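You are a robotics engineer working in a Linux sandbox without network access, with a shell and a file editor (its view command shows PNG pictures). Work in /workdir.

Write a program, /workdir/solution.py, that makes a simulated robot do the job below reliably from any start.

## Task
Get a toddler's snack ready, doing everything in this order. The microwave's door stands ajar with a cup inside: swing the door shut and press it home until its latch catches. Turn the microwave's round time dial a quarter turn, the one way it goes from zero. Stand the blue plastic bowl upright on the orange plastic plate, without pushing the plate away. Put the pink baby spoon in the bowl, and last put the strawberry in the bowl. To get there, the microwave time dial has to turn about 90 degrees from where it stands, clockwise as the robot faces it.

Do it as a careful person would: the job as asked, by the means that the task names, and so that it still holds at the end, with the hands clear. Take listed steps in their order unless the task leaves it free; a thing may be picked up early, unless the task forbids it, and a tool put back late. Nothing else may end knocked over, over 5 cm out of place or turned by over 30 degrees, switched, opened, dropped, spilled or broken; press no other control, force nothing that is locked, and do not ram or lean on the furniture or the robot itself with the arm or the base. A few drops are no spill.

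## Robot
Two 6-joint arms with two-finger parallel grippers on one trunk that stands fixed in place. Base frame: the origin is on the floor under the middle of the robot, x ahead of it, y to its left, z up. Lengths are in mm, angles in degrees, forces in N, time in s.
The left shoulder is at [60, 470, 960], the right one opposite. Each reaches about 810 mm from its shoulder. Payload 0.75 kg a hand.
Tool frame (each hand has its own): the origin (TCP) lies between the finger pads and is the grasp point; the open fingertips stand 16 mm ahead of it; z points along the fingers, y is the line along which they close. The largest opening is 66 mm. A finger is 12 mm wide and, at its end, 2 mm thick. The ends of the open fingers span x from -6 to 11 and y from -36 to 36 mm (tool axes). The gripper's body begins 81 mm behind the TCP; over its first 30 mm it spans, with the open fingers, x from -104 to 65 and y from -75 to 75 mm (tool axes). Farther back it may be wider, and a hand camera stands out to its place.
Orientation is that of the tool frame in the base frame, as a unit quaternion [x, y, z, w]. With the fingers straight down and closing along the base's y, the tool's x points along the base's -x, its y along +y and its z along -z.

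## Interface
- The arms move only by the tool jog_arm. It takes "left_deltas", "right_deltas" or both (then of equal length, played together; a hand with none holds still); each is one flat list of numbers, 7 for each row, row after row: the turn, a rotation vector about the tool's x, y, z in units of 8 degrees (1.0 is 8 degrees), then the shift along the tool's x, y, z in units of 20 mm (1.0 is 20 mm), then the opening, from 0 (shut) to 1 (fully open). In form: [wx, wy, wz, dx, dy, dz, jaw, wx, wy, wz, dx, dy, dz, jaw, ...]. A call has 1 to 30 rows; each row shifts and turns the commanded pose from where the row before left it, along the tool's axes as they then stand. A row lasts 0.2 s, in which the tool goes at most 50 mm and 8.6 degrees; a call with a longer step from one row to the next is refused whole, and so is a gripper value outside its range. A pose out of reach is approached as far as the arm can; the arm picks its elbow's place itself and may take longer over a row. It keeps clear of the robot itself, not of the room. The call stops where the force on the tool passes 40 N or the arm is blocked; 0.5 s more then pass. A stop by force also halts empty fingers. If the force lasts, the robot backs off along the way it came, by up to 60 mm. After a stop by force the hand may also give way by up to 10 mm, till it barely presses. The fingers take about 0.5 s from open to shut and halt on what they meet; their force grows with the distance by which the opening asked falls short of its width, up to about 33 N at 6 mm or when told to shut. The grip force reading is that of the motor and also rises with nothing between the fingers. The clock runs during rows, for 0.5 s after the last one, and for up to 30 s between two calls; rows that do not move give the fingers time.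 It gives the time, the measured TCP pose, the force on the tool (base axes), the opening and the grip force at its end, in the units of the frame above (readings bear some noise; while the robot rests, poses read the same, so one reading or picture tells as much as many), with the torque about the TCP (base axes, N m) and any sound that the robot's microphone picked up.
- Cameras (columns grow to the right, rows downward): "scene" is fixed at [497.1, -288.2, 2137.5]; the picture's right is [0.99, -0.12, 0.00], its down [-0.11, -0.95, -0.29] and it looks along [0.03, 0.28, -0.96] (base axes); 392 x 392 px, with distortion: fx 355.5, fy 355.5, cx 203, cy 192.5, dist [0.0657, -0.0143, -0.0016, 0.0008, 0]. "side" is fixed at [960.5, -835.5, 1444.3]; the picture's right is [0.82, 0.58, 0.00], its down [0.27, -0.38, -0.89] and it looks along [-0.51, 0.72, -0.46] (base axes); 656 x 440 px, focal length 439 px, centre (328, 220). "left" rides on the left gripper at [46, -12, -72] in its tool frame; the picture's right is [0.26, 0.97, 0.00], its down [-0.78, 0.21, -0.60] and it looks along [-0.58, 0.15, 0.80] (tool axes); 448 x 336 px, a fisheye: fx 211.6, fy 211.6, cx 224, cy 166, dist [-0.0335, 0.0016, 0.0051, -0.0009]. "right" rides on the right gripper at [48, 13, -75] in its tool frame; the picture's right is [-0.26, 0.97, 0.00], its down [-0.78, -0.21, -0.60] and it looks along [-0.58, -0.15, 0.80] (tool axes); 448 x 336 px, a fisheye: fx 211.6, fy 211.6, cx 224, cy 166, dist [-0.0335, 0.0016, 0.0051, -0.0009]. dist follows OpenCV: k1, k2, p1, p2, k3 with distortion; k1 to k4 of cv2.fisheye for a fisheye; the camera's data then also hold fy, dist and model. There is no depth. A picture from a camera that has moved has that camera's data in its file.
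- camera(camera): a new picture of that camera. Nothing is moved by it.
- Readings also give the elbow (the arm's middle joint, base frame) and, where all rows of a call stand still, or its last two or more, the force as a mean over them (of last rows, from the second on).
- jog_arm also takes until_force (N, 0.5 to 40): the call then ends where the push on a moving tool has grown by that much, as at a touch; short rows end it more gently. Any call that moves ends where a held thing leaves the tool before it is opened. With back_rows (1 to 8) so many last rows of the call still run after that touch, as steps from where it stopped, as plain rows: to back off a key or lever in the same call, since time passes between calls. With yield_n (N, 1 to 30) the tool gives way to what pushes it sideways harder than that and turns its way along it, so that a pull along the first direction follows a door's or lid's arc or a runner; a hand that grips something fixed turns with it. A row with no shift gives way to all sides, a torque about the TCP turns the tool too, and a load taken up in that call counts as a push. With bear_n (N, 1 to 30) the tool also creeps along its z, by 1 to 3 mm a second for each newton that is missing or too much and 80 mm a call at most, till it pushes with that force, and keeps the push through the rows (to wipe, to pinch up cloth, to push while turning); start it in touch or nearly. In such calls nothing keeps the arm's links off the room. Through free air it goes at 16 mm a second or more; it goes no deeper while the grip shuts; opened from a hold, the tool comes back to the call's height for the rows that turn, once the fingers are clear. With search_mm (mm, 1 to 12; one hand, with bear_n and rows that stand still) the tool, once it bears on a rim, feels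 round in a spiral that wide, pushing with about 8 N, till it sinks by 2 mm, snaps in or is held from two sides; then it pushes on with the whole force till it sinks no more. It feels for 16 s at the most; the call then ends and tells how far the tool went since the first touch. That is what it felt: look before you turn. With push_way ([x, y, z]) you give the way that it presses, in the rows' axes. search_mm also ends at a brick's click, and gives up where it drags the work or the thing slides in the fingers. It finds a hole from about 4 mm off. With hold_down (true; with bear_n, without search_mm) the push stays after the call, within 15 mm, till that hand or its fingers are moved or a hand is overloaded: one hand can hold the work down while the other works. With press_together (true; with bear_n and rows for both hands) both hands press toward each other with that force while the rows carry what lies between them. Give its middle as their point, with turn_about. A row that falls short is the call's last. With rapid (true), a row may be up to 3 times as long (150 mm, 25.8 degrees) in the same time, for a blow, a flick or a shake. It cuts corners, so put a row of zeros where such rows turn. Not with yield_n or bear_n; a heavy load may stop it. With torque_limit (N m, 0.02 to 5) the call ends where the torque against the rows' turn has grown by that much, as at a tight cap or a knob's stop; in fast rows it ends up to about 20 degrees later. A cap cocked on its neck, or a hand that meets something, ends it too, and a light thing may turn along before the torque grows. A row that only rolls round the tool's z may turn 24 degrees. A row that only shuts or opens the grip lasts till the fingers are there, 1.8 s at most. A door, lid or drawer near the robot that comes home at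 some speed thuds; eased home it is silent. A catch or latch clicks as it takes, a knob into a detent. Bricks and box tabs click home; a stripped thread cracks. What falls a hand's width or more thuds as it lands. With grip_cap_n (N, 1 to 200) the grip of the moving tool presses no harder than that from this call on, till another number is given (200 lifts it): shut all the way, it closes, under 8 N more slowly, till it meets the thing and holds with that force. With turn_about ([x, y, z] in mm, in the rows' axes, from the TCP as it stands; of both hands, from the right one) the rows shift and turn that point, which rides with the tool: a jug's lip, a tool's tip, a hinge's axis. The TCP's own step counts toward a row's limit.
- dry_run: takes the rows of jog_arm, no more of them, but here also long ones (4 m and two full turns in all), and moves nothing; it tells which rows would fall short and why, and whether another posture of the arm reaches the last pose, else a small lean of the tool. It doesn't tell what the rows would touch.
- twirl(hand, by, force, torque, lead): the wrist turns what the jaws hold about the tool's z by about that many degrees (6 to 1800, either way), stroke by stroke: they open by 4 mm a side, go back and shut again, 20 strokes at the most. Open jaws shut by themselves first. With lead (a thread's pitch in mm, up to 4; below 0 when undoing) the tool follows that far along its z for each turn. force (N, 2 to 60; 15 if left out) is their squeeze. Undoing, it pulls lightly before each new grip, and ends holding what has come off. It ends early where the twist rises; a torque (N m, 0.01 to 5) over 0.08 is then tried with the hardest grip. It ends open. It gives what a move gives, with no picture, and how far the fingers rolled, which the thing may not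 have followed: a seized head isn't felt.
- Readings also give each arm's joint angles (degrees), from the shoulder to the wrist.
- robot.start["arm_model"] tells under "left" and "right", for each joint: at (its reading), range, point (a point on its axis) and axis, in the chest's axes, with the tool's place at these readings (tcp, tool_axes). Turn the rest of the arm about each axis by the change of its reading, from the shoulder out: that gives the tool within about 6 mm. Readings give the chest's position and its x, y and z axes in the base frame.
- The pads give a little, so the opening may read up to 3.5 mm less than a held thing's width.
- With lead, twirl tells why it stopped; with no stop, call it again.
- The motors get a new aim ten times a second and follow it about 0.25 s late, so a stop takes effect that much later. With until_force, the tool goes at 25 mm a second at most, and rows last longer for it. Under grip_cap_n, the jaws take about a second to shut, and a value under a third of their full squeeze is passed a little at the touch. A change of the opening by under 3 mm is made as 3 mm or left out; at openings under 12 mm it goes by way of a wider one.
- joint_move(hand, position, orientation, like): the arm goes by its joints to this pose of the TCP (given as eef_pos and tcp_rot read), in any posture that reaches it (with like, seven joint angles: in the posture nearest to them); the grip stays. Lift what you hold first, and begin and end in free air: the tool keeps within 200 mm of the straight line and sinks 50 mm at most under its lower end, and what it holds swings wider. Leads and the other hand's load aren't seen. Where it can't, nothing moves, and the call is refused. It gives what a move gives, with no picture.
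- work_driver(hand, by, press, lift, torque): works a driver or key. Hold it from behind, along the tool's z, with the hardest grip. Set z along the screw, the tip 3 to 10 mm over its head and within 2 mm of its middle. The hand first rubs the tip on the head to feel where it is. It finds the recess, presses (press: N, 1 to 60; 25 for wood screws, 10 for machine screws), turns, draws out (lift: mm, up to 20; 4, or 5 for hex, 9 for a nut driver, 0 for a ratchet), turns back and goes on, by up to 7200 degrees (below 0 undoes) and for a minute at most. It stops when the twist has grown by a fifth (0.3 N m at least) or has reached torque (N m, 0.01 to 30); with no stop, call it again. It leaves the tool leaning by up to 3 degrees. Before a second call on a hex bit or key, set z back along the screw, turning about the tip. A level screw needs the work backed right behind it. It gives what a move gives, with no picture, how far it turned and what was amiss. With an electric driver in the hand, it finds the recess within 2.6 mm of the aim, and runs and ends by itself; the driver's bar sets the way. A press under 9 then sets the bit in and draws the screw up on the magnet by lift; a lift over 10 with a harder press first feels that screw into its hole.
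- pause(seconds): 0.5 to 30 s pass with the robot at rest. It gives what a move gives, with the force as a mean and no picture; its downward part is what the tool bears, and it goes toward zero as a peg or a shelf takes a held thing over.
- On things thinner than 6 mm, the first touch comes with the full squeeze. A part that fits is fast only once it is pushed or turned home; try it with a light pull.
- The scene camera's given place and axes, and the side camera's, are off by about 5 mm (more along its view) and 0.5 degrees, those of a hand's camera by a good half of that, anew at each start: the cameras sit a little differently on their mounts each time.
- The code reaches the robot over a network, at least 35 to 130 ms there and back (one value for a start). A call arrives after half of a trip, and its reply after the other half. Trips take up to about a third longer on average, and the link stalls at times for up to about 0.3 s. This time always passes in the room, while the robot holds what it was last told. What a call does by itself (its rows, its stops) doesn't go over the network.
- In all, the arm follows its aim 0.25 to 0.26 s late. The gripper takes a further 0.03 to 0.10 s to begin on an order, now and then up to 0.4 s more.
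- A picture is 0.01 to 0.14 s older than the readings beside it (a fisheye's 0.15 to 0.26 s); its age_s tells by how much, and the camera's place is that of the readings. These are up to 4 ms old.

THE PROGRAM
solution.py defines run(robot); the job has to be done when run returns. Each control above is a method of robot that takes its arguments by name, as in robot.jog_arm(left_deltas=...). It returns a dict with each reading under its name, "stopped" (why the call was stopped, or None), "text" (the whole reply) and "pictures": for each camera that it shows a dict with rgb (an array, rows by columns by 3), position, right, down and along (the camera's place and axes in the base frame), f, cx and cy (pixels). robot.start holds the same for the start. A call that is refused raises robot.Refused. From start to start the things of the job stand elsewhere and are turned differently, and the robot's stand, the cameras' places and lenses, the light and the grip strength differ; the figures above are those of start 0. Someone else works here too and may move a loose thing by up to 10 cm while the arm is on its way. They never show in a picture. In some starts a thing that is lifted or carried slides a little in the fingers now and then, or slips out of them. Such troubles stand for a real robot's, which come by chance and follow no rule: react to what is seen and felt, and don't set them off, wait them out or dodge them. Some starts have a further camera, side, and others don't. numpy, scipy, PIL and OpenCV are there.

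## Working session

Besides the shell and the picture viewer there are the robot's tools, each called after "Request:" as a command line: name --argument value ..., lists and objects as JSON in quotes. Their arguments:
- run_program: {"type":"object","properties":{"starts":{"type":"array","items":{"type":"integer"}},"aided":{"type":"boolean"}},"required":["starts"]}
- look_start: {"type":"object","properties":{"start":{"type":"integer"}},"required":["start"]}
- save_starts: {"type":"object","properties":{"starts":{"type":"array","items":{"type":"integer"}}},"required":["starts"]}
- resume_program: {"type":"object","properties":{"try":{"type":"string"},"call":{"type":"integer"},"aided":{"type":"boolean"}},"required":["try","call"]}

Start 0 reads:
time_s: 0.0
left_eef_pos: [226.4, 683.4, 1166.6]
left_tcp_rot: [0.0, 1.0, -0.011, -0.009]
left_contact_force: [-0.4, -0.1, -0.1]
left_wrist_torque: [-0.01, -0.01, -0.03]
left_width: 66.0
left_grip_force: 0.1
left_joint angles: [-52.0, -12.5, 0.0, 82.9, 0.0, 111.2, -52.0]
left_elbow: [56.1, 464.8, 1266.1]
right_eef_pos: [300.5, -469.8, 1158.6]
right_tcp_rot: [0.002, 1.0, 0.001, -0.003]
right_contact_force: [0.9, 0.7, 0.3]
right_wrist_torque: [-0.03, 0.0, -0.02]
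right_width: 66.0
right_grip_force: 0.2
right_joint angles: [0.0, -19.2, 0.0, 90.7, 0.1, 108.9, 0.2]
right_elbow: [18.1, -470.0, 1263.2]
chest position: [-0.1, -0.1, 960.0]
chest axes: [[1.0, 0.0, 0.0], [0.0, 1.0, 0.0], [0.0, 0.0, 1.0]]
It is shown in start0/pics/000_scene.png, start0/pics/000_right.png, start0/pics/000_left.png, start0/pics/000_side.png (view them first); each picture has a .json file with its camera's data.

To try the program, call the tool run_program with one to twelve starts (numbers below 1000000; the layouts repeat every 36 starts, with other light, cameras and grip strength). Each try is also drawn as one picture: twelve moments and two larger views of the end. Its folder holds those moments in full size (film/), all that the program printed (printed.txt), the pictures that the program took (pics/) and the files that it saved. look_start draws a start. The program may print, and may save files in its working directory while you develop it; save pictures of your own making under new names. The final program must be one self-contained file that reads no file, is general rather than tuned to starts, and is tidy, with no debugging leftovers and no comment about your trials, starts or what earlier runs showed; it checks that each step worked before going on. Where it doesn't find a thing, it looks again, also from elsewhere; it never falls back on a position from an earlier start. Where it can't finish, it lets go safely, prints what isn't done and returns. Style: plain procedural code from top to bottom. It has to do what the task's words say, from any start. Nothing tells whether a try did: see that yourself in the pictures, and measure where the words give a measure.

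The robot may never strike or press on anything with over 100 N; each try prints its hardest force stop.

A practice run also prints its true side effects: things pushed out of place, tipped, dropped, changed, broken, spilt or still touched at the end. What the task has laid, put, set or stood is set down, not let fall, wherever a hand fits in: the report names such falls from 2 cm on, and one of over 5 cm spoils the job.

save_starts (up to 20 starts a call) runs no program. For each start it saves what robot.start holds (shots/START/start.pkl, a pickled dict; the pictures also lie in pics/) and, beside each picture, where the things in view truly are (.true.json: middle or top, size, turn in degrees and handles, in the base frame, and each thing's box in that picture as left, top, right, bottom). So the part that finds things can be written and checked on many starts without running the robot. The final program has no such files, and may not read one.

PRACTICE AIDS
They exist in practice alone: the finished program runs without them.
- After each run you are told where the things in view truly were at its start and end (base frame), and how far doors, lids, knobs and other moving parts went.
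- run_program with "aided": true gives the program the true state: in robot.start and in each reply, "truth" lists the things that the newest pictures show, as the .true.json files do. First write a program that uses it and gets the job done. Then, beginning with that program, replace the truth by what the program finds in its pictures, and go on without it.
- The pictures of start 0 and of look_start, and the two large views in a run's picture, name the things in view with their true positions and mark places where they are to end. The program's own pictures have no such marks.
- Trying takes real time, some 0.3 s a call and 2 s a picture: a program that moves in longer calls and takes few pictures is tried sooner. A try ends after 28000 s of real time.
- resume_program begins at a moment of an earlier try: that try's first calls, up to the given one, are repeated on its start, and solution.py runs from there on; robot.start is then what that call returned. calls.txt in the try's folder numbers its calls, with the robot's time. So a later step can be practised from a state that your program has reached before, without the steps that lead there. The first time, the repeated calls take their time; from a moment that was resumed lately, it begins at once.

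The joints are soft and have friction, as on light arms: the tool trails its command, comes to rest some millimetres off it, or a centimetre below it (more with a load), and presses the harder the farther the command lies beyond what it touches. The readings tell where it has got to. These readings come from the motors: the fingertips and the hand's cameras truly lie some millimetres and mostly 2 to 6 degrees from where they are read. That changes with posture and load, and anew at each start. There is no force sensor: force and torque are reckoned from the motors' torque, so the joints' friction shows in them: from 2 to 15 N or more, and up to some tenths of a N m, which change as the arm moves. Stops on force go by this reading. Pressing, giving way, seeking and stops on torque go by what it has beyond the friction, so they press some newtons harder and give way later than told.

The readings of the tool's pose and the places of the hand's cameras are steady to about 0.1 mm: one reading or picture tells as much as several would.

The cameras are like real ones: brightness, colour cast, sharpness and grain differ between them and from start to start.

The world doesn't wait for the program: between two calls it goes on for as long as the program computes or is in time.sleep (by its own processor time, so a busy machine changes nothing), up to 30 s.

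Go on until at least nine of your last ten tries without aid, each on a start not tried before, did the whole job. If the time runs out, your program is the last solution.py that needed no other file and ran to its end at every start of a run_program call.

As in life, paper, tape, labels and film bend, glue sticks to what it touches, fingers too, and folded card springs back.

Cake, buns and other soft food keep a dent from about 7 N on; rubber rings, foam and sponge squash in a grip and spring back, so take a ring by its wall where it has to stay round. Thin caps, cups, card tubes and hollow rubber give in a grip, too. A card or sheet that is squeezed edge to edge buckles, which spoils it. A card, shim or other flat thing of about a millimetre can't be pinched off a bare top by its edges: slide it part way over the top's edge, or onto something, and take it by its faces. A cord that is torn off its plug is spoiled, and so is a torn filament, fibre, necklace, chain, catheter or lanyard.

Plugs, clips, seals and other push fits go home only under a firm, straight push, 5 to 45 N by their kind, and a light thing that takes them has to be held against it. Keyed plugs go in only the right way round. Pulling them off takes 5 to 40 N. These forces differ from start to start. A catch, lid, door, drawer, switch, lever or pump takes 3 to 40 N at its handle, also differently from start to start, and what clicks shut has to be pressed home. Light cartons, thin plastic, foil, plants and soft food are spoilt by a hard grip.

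```bash
cd /workdir; ls -laR . | head -50; cat start0/pics/*.json; nproc; free -g; python3 -c "import cv2, scipy, numpy; print(cv2.__version__, scipy.__version__, numpy.__version__)"; pip list 2>/dev/null
```

```text
.:
total 16
drwxr-xr-x  4 agent agent 4096 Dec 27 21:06 .
drwxr-xr-x 22 root  root  4096 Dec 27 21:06 ..
drwxr-xr-x  2 agent agent 4096 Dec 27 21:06 pics
drwxr-xr-x  3 agent agent 4096 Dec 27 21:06 start0

./pics:
total 8
drwxr-xr-x 2 agent agent 4096 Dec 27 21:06 .
drwxr-xr-x 4 agent agent 4096 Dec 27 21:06 ..

./start0:
total 12
drwxr-xr-x 3 agent agent 4096 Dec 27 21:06 .
drwxr-xr-x 4 agent agent 4096 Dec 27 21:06 ..
drwxr-xr-x 2 agent agent 4096 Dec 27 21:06 pics

./start0/pics:
total 1072
drwxr-xr-x 2 agent agent   4096 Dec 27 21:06 .
drwxr-xr-x 3 agent agent   4096 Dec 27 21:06 ..
-rw-r--r-- 1 agent agent    273 Jan  1  1970 000_left.json
-rw-r--r-- 1 agent agent 211922 Jan  1  1970 000_left.png
-rw-r--r-- 1 agent agent    276 Jan  1  1970 000_right.json
-rw-r--r-- 1 agent agent 207559 Jan  1  1970 000_right.png
-rw-r--r-- 1 agent agent    275 Jan  1  1970 000_scene.json
-rw-r--r-- 1 agent agent 241797 Jan  1  1970 000_scene.png
-rw-r--r-- 1 agent agent    196 Jan  1  1970 000_side.json
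-rw-r--r-- 1 agent agent 402271 Jan  1  1970 000_side.png
{"position": [180.7, 672.0, 1240.2], "right": [-0.2589, 0.9657, -0.0178], "down": [0.786, 0.2214, 0.5772], "along": [0.5614, 0.1355, -0.8164], "f": 211.6, "cx": 224.0, "cy": 166.0, "fy": 211.6, "dist": [-0.0335, 0.0016, 0.0051, -0.0009], "model": "fisheye", "age_s": 0.227}{"position": [253.8, -457.2, 1233.1], "right": [0.2581, 0.9661, -0.0011], "down": [0.7792, -0.2075, 0.5915], "along": [0.5712, -0.1536, -0.8063], "f": 211.6, "cx": 224.0, "cy": 166.0, "fy": 211.6, "dist": [-0.0335, 0.0016, 0.0051, -0.0009], "model": "fisheye", "age_s": 0.207}{"position": [497.1, -288.2, 2137.5], "right": [0.9933, -0.1158, 0.0], "down": [-0.111, -0.9517, -0.2864], "along": [0.0332, 0.2845, -0.9581], "f": 355.5, "cx": 203.0, "cy": 192.5, "fy": 355.5, "dist": [0.0657, -0.0143, -0.0016, 0.0008, 0], "model": "radial", "age_s": 0.034}{"position": [960.5, -835.5, 1444.3], "right": [0.8163, 0.5777, 0.0], "down": [0.2677, -0.3783, -0.8861], "along": [-0.5119, 0.7233, -0.4634], "f": 439.4, "cx": 328.0, "cy": 220.0, "age_s": 0.018}2
               total        used        free      shared  buff/cache   available
Mem:               3           0           3           0           0           3
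Swap:              0           0           0
4.12.0 1.16.1 2.3.5
```

View /workdir/start0/pics/000_scene.png

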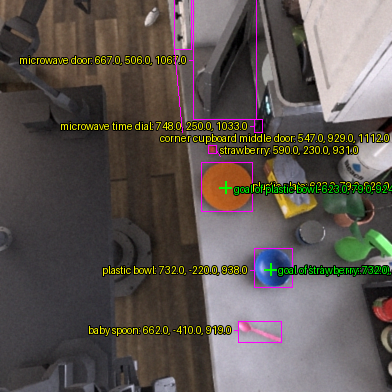

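View /workdir/start0/pics/000_side.png

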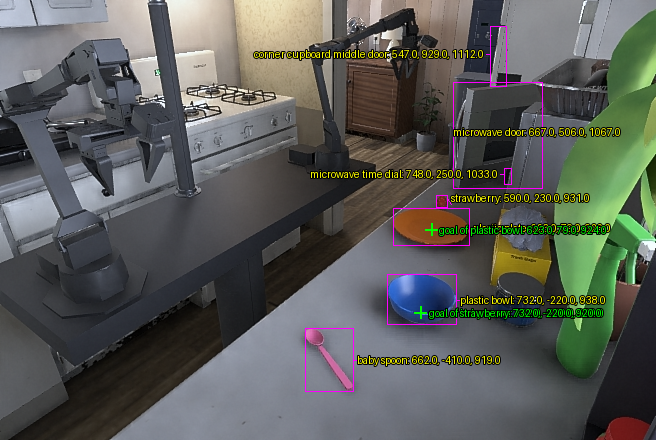

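View /workdir/start0/pics/000_left.png

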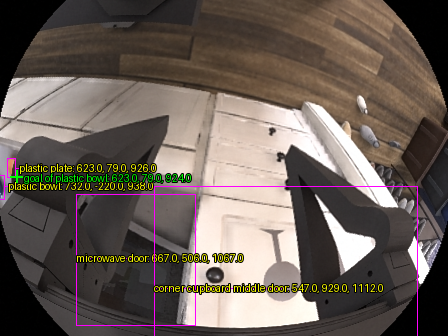

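View /workdir/start0/pics/000_right.png

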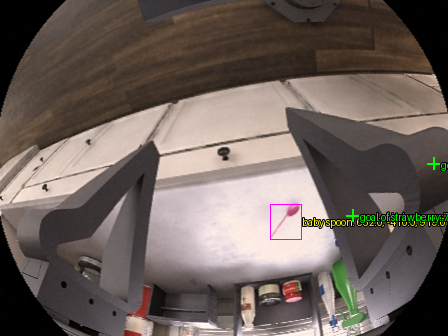

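Request:
save_starts --starts '[0,1,2,3,4,5,6,7,8,9,10,11,12,13,14,15,16,17,18,19]'

```text
shots/0: start.pkl, pics/000_scene.true.json, pics/000_right.true.json, pics/000_left.true.json, pics/000_side.true.json
shots/1: start.pkl, pics/000_scene.true.json, pics/000_right.true.json, pics/000_left.true.json, pics/000_side.true.json
shots/2: start.pkl, pics/000_scene.true.json, pics/000_right.true.json, pics/000_left.true.json, pics/000_side.true.json
shots/3: start.pkl, pics/000_scene.true.json, pics/000_right.true.json, pics/000_left.true.json, pics/000_side.true.json
shots/4: start.pkl, pics/000_scene.true.json, pics/000_right.true.json, pics/000_left.true.json, pics/000_side.true.json
shots/5: start.pkl, pics/000_scene.true.json, pics/000_right.true.json, pics/000_left.true.json, pics/000_side.true.json
shots/6: start.pkl, pics/000_scene.true.json, pics/000_right.true.json, pics/000_left.true.json, pics/000_side.true.json
shots/7: start.pkl, pics/000_scene.true.json, pics/000_right.true.json, pics/000_left.true.json, pics/000_side.true.json
shots/8: start.pkl, pics/000_scene.true.json, pics/000_right.true.json, pics/000_left.true.json, pics/000_side.true.json
shots/9: start.pkl, pics/000_scene.true.json, pics/000_right.true.json, pics/000_left.true.json, pics/000_side.true.json
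shots/10: start.pkl, pics/000_scene.true.json, pics/000_right.true.json, pics/000_left.true.json, pics/000_side.true.json
shots/11: start.pkl, pics/000_scene.true.json, pics/000_right.true.json, pics/000_left.true.json, pics/000_side.true.json
shots/12: start.pkl, pics/000_scene.true.json, pics/000_right.true.json, pics/000_left.true.json, pics/000_side.true.json
shots/13: start.pkl, pics/000_scene.true.json, pics/000_right.true.json, pics/000_left.true.json, pics/000_side.true.json
shots/14: start.pkl, pics/000_scene.true.json, pics/000_right.true.json, pics/000_left.true.json, pics/000_side.true.json
shots/15: start.pkl, pics/000_scene.true.json, pics/000_right.true.json, pics/000_left.true.json, pics/000_side.true.json
shots/16: start.pkl, pics/000_scene.true.json, pics/000_right.true.json, pics/000_left.true.json, pics/000_side.true.json
start 17: the simulator could not run this start; take another
shots/18: start.pkl, pics/000_scene.true.json, pics/000_right.true.json, pics/000_left.true.json, pics/000_side.true.json
shots/19: start.pkl, pics/000_scene.true.json, pics/000_right.true.json, pics/000_left.true.json, pics/000_side.true.json
```

Request:
save_starts --starts '[20,21,22,23,24,25,26,27,28,29,30,31,32,33,34,35]'

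```text
shots/20: start.pkl, pics/000_scene.true.json, pics/000_right.true.json, pics/000_left.true.json, pics/000_side.true.json
shots/21: start.pkl, pics/000_scene.true.json, pics/000_right.true.json, pics/000_left.true.json, pics/000_side.true.json
shots/22: start.pkl, pics/000_scene.true.json, pics/000_right.true.json, pics/000_left.true.json, pics/000_side.true.json
shots/23: start.pkl, pics/000_scene.true.json, pics/000_right.true.json, pics/000_left.true.json, pics/000_side.true.json
shots/24: start.pkl, pics/000_scene.true.json, pics/000_right.true.json, pics/000_left.true.json, pics/000_side.true.json
shots/25: start.pkl, pics/000_scene.true.json, pics/000_right.true.json, pics/000_left.true.json, pics/000_side.true.json
shots/26: start.pkl, pics/000_scene.true.json, pics/000_right.true.json, pics/000_left.true.json, pics/000_side.true.json
shots/27: start.pkl, pics/000_scene.true.json, pics/000_right.true.json, pics/000_left.true.json, pics/000_side.true.json
shots/28: start.pkl, pics/000_scene.true.json, pics/000_right.true.json, pics/000_left.true.json, pics/000_side.true.json
shots/29: start.pkl, pics/000_scene.true.json, pics/000_right.true.json, pics/000_left.true.json, pics/000_side.true.json
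shots/30: start.pkl, pics/000_scene.true.json, pics/000_right.true.json, pics/000_left.true.json, pics/000_side.true.json
start 31: the simulator could not run this start; take another
shots/32: start.pkl, pics/000_scene.true.json, pics/000_right.true.json, pics/000_left.true.json, pics/000_side.true.json
shots/33: start.pkl, pics/000_scene.true.json, pics/000_right.true.json, pics/000_left.true.json, pics/000_side.true.json
shots/34: start.pkl, pics/000_scene.true.json, pics/000_right.true.json, pics/000_left.true.json, pics/000_side.true.json
shots/35: start.pkl, pics/000_scene.true.json, pics/000_right.true.json, pics/000_left.true.json, pics/000_side.true.json
```

```bash
cd /workdir; ls shots/0 shots/0/pics; cat shots/0/pics/000_scene.true.json; echo; python3 -c "
import pickle
s=pickle.load(open('shots/0/start.pkl','rb'))
for k,v in s.items():
    if k=='pictures':
        for c,p in v.items(): print(c,{a:(b if a!='rgb' else b.shape) for a,b in p.items()})
    else: print(k,':',v)
"
```

```text
shots/0:
pics
start.pkl

shots/0/pics:
000_left.json
000_left.png
000_left.true.json
000_right.json
000_right.png
000_right.true.json
000_scene.json
000_scene.png
000_scene.true.json
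000_side.json
000_side.png
000_side.true.json
{"time_s": 0.0, "things": [{"name": "microwave door", "centre": [667.0, 506.0, 1067.0], "handles": [[550.0, 402.0, 1067.0]], "moves": "turns", "axis": [0.0, 0.0, -1.0], "pivot": [759.0, 681.0, 927.0], "now": 30.0, "shut_open": [0.0, 88.0], "box": [193, -12, 256, 119]}, {"name": "microwave time dial", "centre": [748.0, 250.0, 1033.0], "handles": [[742.0, 250.0, 1033.0]], "moves": "turns", "axis": [1.0, 0.0, 0.0], "pivot": [756.0, 250.0, 1033.0], "now": 0.0, "shut_open": [0.0, 240.0], "box": [254, 119, 262, 132]}, {"name": "plastic bowl", "centre": [732.0, -220.0, 938.0], "size": [120.0, 114.0, 46.0], "yaw": 7.0, "tilt": 0, "foot_top_z": [915.0, 961.0], "box": [254, 248, 292, 287]}, {"name": "plastic plate", "centre": [623.0, 79.0, 926.0], "size": [180.0, 171.0, 22.0], "yaw": -69.0, "tilt": 0, "foot_top_z": [915.0, 937.0], "box": [201, 162, 252, 211]}, {"name": "baby spoon", "centre": [662.0, -410.0, 919.0], "size": [28.0, 140.0, 8.0], "yaw": 64.0, "tilt": 0, "foot_top_z": [915.0, 923.0], "box": [238, 321, 281, 342]}, {"name": "plastic bowl", "top": [732.0, -220.0, 920.0], "size": [51.0, 51.0], "yaw": 7.0}, {"name": "strawberry", "centre": [590.0, 230.0, 931.0], "size": [30.0, 30.0, 33.0], "yaw": -90.0, "tilt": 0, "foot_top_z": [915.0, 948.0], "box": [208, 145, 216, 153]}, {"name": "corner cupboard middle door", "centre": [547.0, 929.0, 1112.0], "handles": [[517.0, 730.0, 1100.0]], "moves": "turns", "axis": [0.0, 0.0, -1.0], "pivot": [538.0, 1171.0, 885.0], "now": 0.0, "shut_open": [0.0, 100.0], "box": [174, -12, 191, 49]}]}
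stopped : None
text : time_s: 0.0
left_eef_pos: [226.4, 683.4, 1166.6]
left_tcp_rot: [0.0, 1.0, -0.011, -0.009]
left_contact_force: [-0.4, -0.1, -0.1]
left_wrist_torque: [-0.01, -0.01, -0.03]
left_width: 66.0
left_grip_force: 0.1
left_joint angles: [-52.0, -12.5, 0.0, 82.9, 0.0, 111.2, -52.0]
left_elbow: [56.1, 464.8, 1266.1]
right_eef_pos: [300.5, -469.8, 1158.6]
right_tcp_rot: [0.002, 1.0, 0.001, -0.003]
right_contact_force: [0.9, 0.7, 0.3]
right_wrist_torque: [-0.03, 0.0, -0.02]
right_width: 66.0
right_grip_force: 0.2
right_joint angles: [0.0, -19.2, 0.0, 90.7, 0.1, 108.9, 0.2]
right_elbow: [18.1, -470.0, 1263.2]
chest position: [-0.1, -0.1, 960.0]
chest axes: [[1.0, 0.0, 0.0], [0.0, 1.0, 0.0], [0.0, 0.0, 1.0]]
time_s : 0.0
left_eef_pos : [226.4, 683.4, 1166.6]
left_tcp_rot : [0.0, 1.0, -0.011, -0.009]
left_contact_force : [-0.4, -0.1, -0.1]
left_wrist_torque : [-0.01, -0.01, -0.03]
left_width : 66.0
left_grip_force : 0.1
left_joint angles : [-52.0, -12.5, 0.0, 82.9, 0.0, 111.2, -52.0]
left_elbow : [56.1, 464.8, 1266.1]
right_eef_pos : [300.5, -469.8, 1158.6]
right_tcp_rot : [0.002, 1.0, 0.001, -0.003]
right_contact_force : [0.9, 0.7, 0.3]
right_wrist_torque : [-0.03, 0.0, -0.02]
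right_width : 66.0
right_grip_force : 0.2
right_joint angles : [0.0, -19.2, 0.0, 90.7, 0.1, 108.9, 0.2]
right_elbow : [18.1, -470.0, 1263.2]
chest position : [-0.1, -0.1, 960.0]
chest axes : [[1.0, 0.0, 0.0], [0.0, 1.0, 0.0], [0.0, 0.0, 1.0]]
scene {'position': array([ 497.1, -288.2, 2137.5]), 'right': array([ 0.9933, -0.1158,  0.    ]), 'down': array([-0.111 , -0.9517, -0.2864]), 'along': array([ 0.0332,  0.2845, -0.9581]), 'f': 355.5, 'cx': 203.0, 'cy': 192.5, 'fy': 355.5, 'dist': array([ 0.0657, -0.0143, -0.0016,  0.0008,  0.    ]), 'model': 'radial', 'age_s': 0.034, 'rgb': (392, 392, 3)}
right {'position': array([ 253.8, -457.2, 1233.1]), 'right': array([ 0.2581,  0.9661, -0.0011]), 'down': array([ 0.7792, -0.2075,  0.5915]), 'along': array([ 0.5712, -0.1536, -0.8063]), 'f': 211.6, 'cx': 224.0, 'cy': 166.0, 'fy': 211.6, 'dist': array([-0.0335,  0.0016,  0.0051, -0.0009]), 'model': 'fisheye', 'age_s': 0.207, 'rgb': (336, 448, 3)}
left {'position': array([ 180.7,  672. , 1240.2]), 'right': array([-0.2589,  0.9657, -0.0178]), 'down': array([0.786 , 0.2214, 0.5772]), 'along': array([ 0.5614,  0.1355, -0.8164]), 'f': 211.6, 'cx': 224.0, 'cy': 166.0, 'fy': 211.6, 'dist': array([-0.0335,  0.0016,  0.0051, -0.0009]), 'model': 'fisheye', 'age_s': 0.227, 'rgb': (336, 448, 3)}
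side {'position': array([ 960.5, -835.5, 1444.3]), 'right': array([0.8163, 0.5777, 0.    ]), 'down': array([ 0.2677, -0.3783, -0.8861]), 'along': array([-0.5119,  0.7233, -0.4634]), 'f': 439.4, 'cx': 328.0, 'cy': 220.0, 'age_s': 0.018, 'rgb': (440, 656, 3)}
arm_model : {'left': {'at': [-52.01, -12.45, 0.0, 82.89, -0.05, 111.24, -52.02], 'range': [[-175.0, 175.0], [-104.0, 70.0], [0.0, 0.0], [2.0, 178.0], [-175.0, 175.0], [-105.0, 126.0], [-175.0, 175.0]], 'point': [[60.0, 470.0, -48.0], [60.0, 470.0, 0.0], [60.0, 470.0, 0.0], [56.0, 464.9, 305.8], [172.0, 613.4, 372.7], [230.0, 687.7, 406.2], [228.0, 685.3, 301.5]], 'axis': [[0.0, 0.0, -1.0], [-0.7881, 0.6155, 0.0], [0.0, 0.0, 0.0], [-0.7881, 0.6155, 0.0], [-0.58, -0.7427, -0.3347], [-0.7883, 0.6153, 0.0008], [0.0186, 0.0226, 0.9996]], 'slides': [False, False, False, False, False, False, False], 'tcp': [226.3, 683.1, 206.5], 'tool_axes': [[-0.9998, -0.0008, 0.0179], [-0.0012, 0.9997, -0.0226], [-0.0179, -0.0226, -0.9996]]}, 'right': {'at': [-0.02, -19.2, 0.0, 90.67, 0.08, 108.93, 0.17], 'range': [[-175.0, 175.0], [-104.0, 70.0], [0.0, 0.0], [2.0, 178.0], [-175.0, 175.0], [-105.0, 126.0], [-175.0, 175.0]], 'point': [[60.0, -470.0, -48.1], [60.0, -470.0, 0.0], [60.0, -470.0, 0.0], [17.6, -470.0, 302.9], [207.2, -470.0, 366.5], [302.0, -470.1, 398.3], [301.3, -469.9, 293.5]], 'axis': [[0.0, 0.0, 1.0], [0.0003, 1.0, 0.0], [0.0, 0.0, 0.0], [0.0003, 1.0, 0.0], [0.9481, -0.0003, 0.318], [-0.0002, 1.0, 0.0014], [-0.0068, 0.0014, -1.0]], 'slides': [False, False, False, False, False, False, False], 'tcp': [300.7, -469.8, 198.5], 'tool_axes': [[-1.0, 0.0037, 0.006], [0.0037, 1.0, 0.0014], [-0.006, 0.0014, -1.0]]}}
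```

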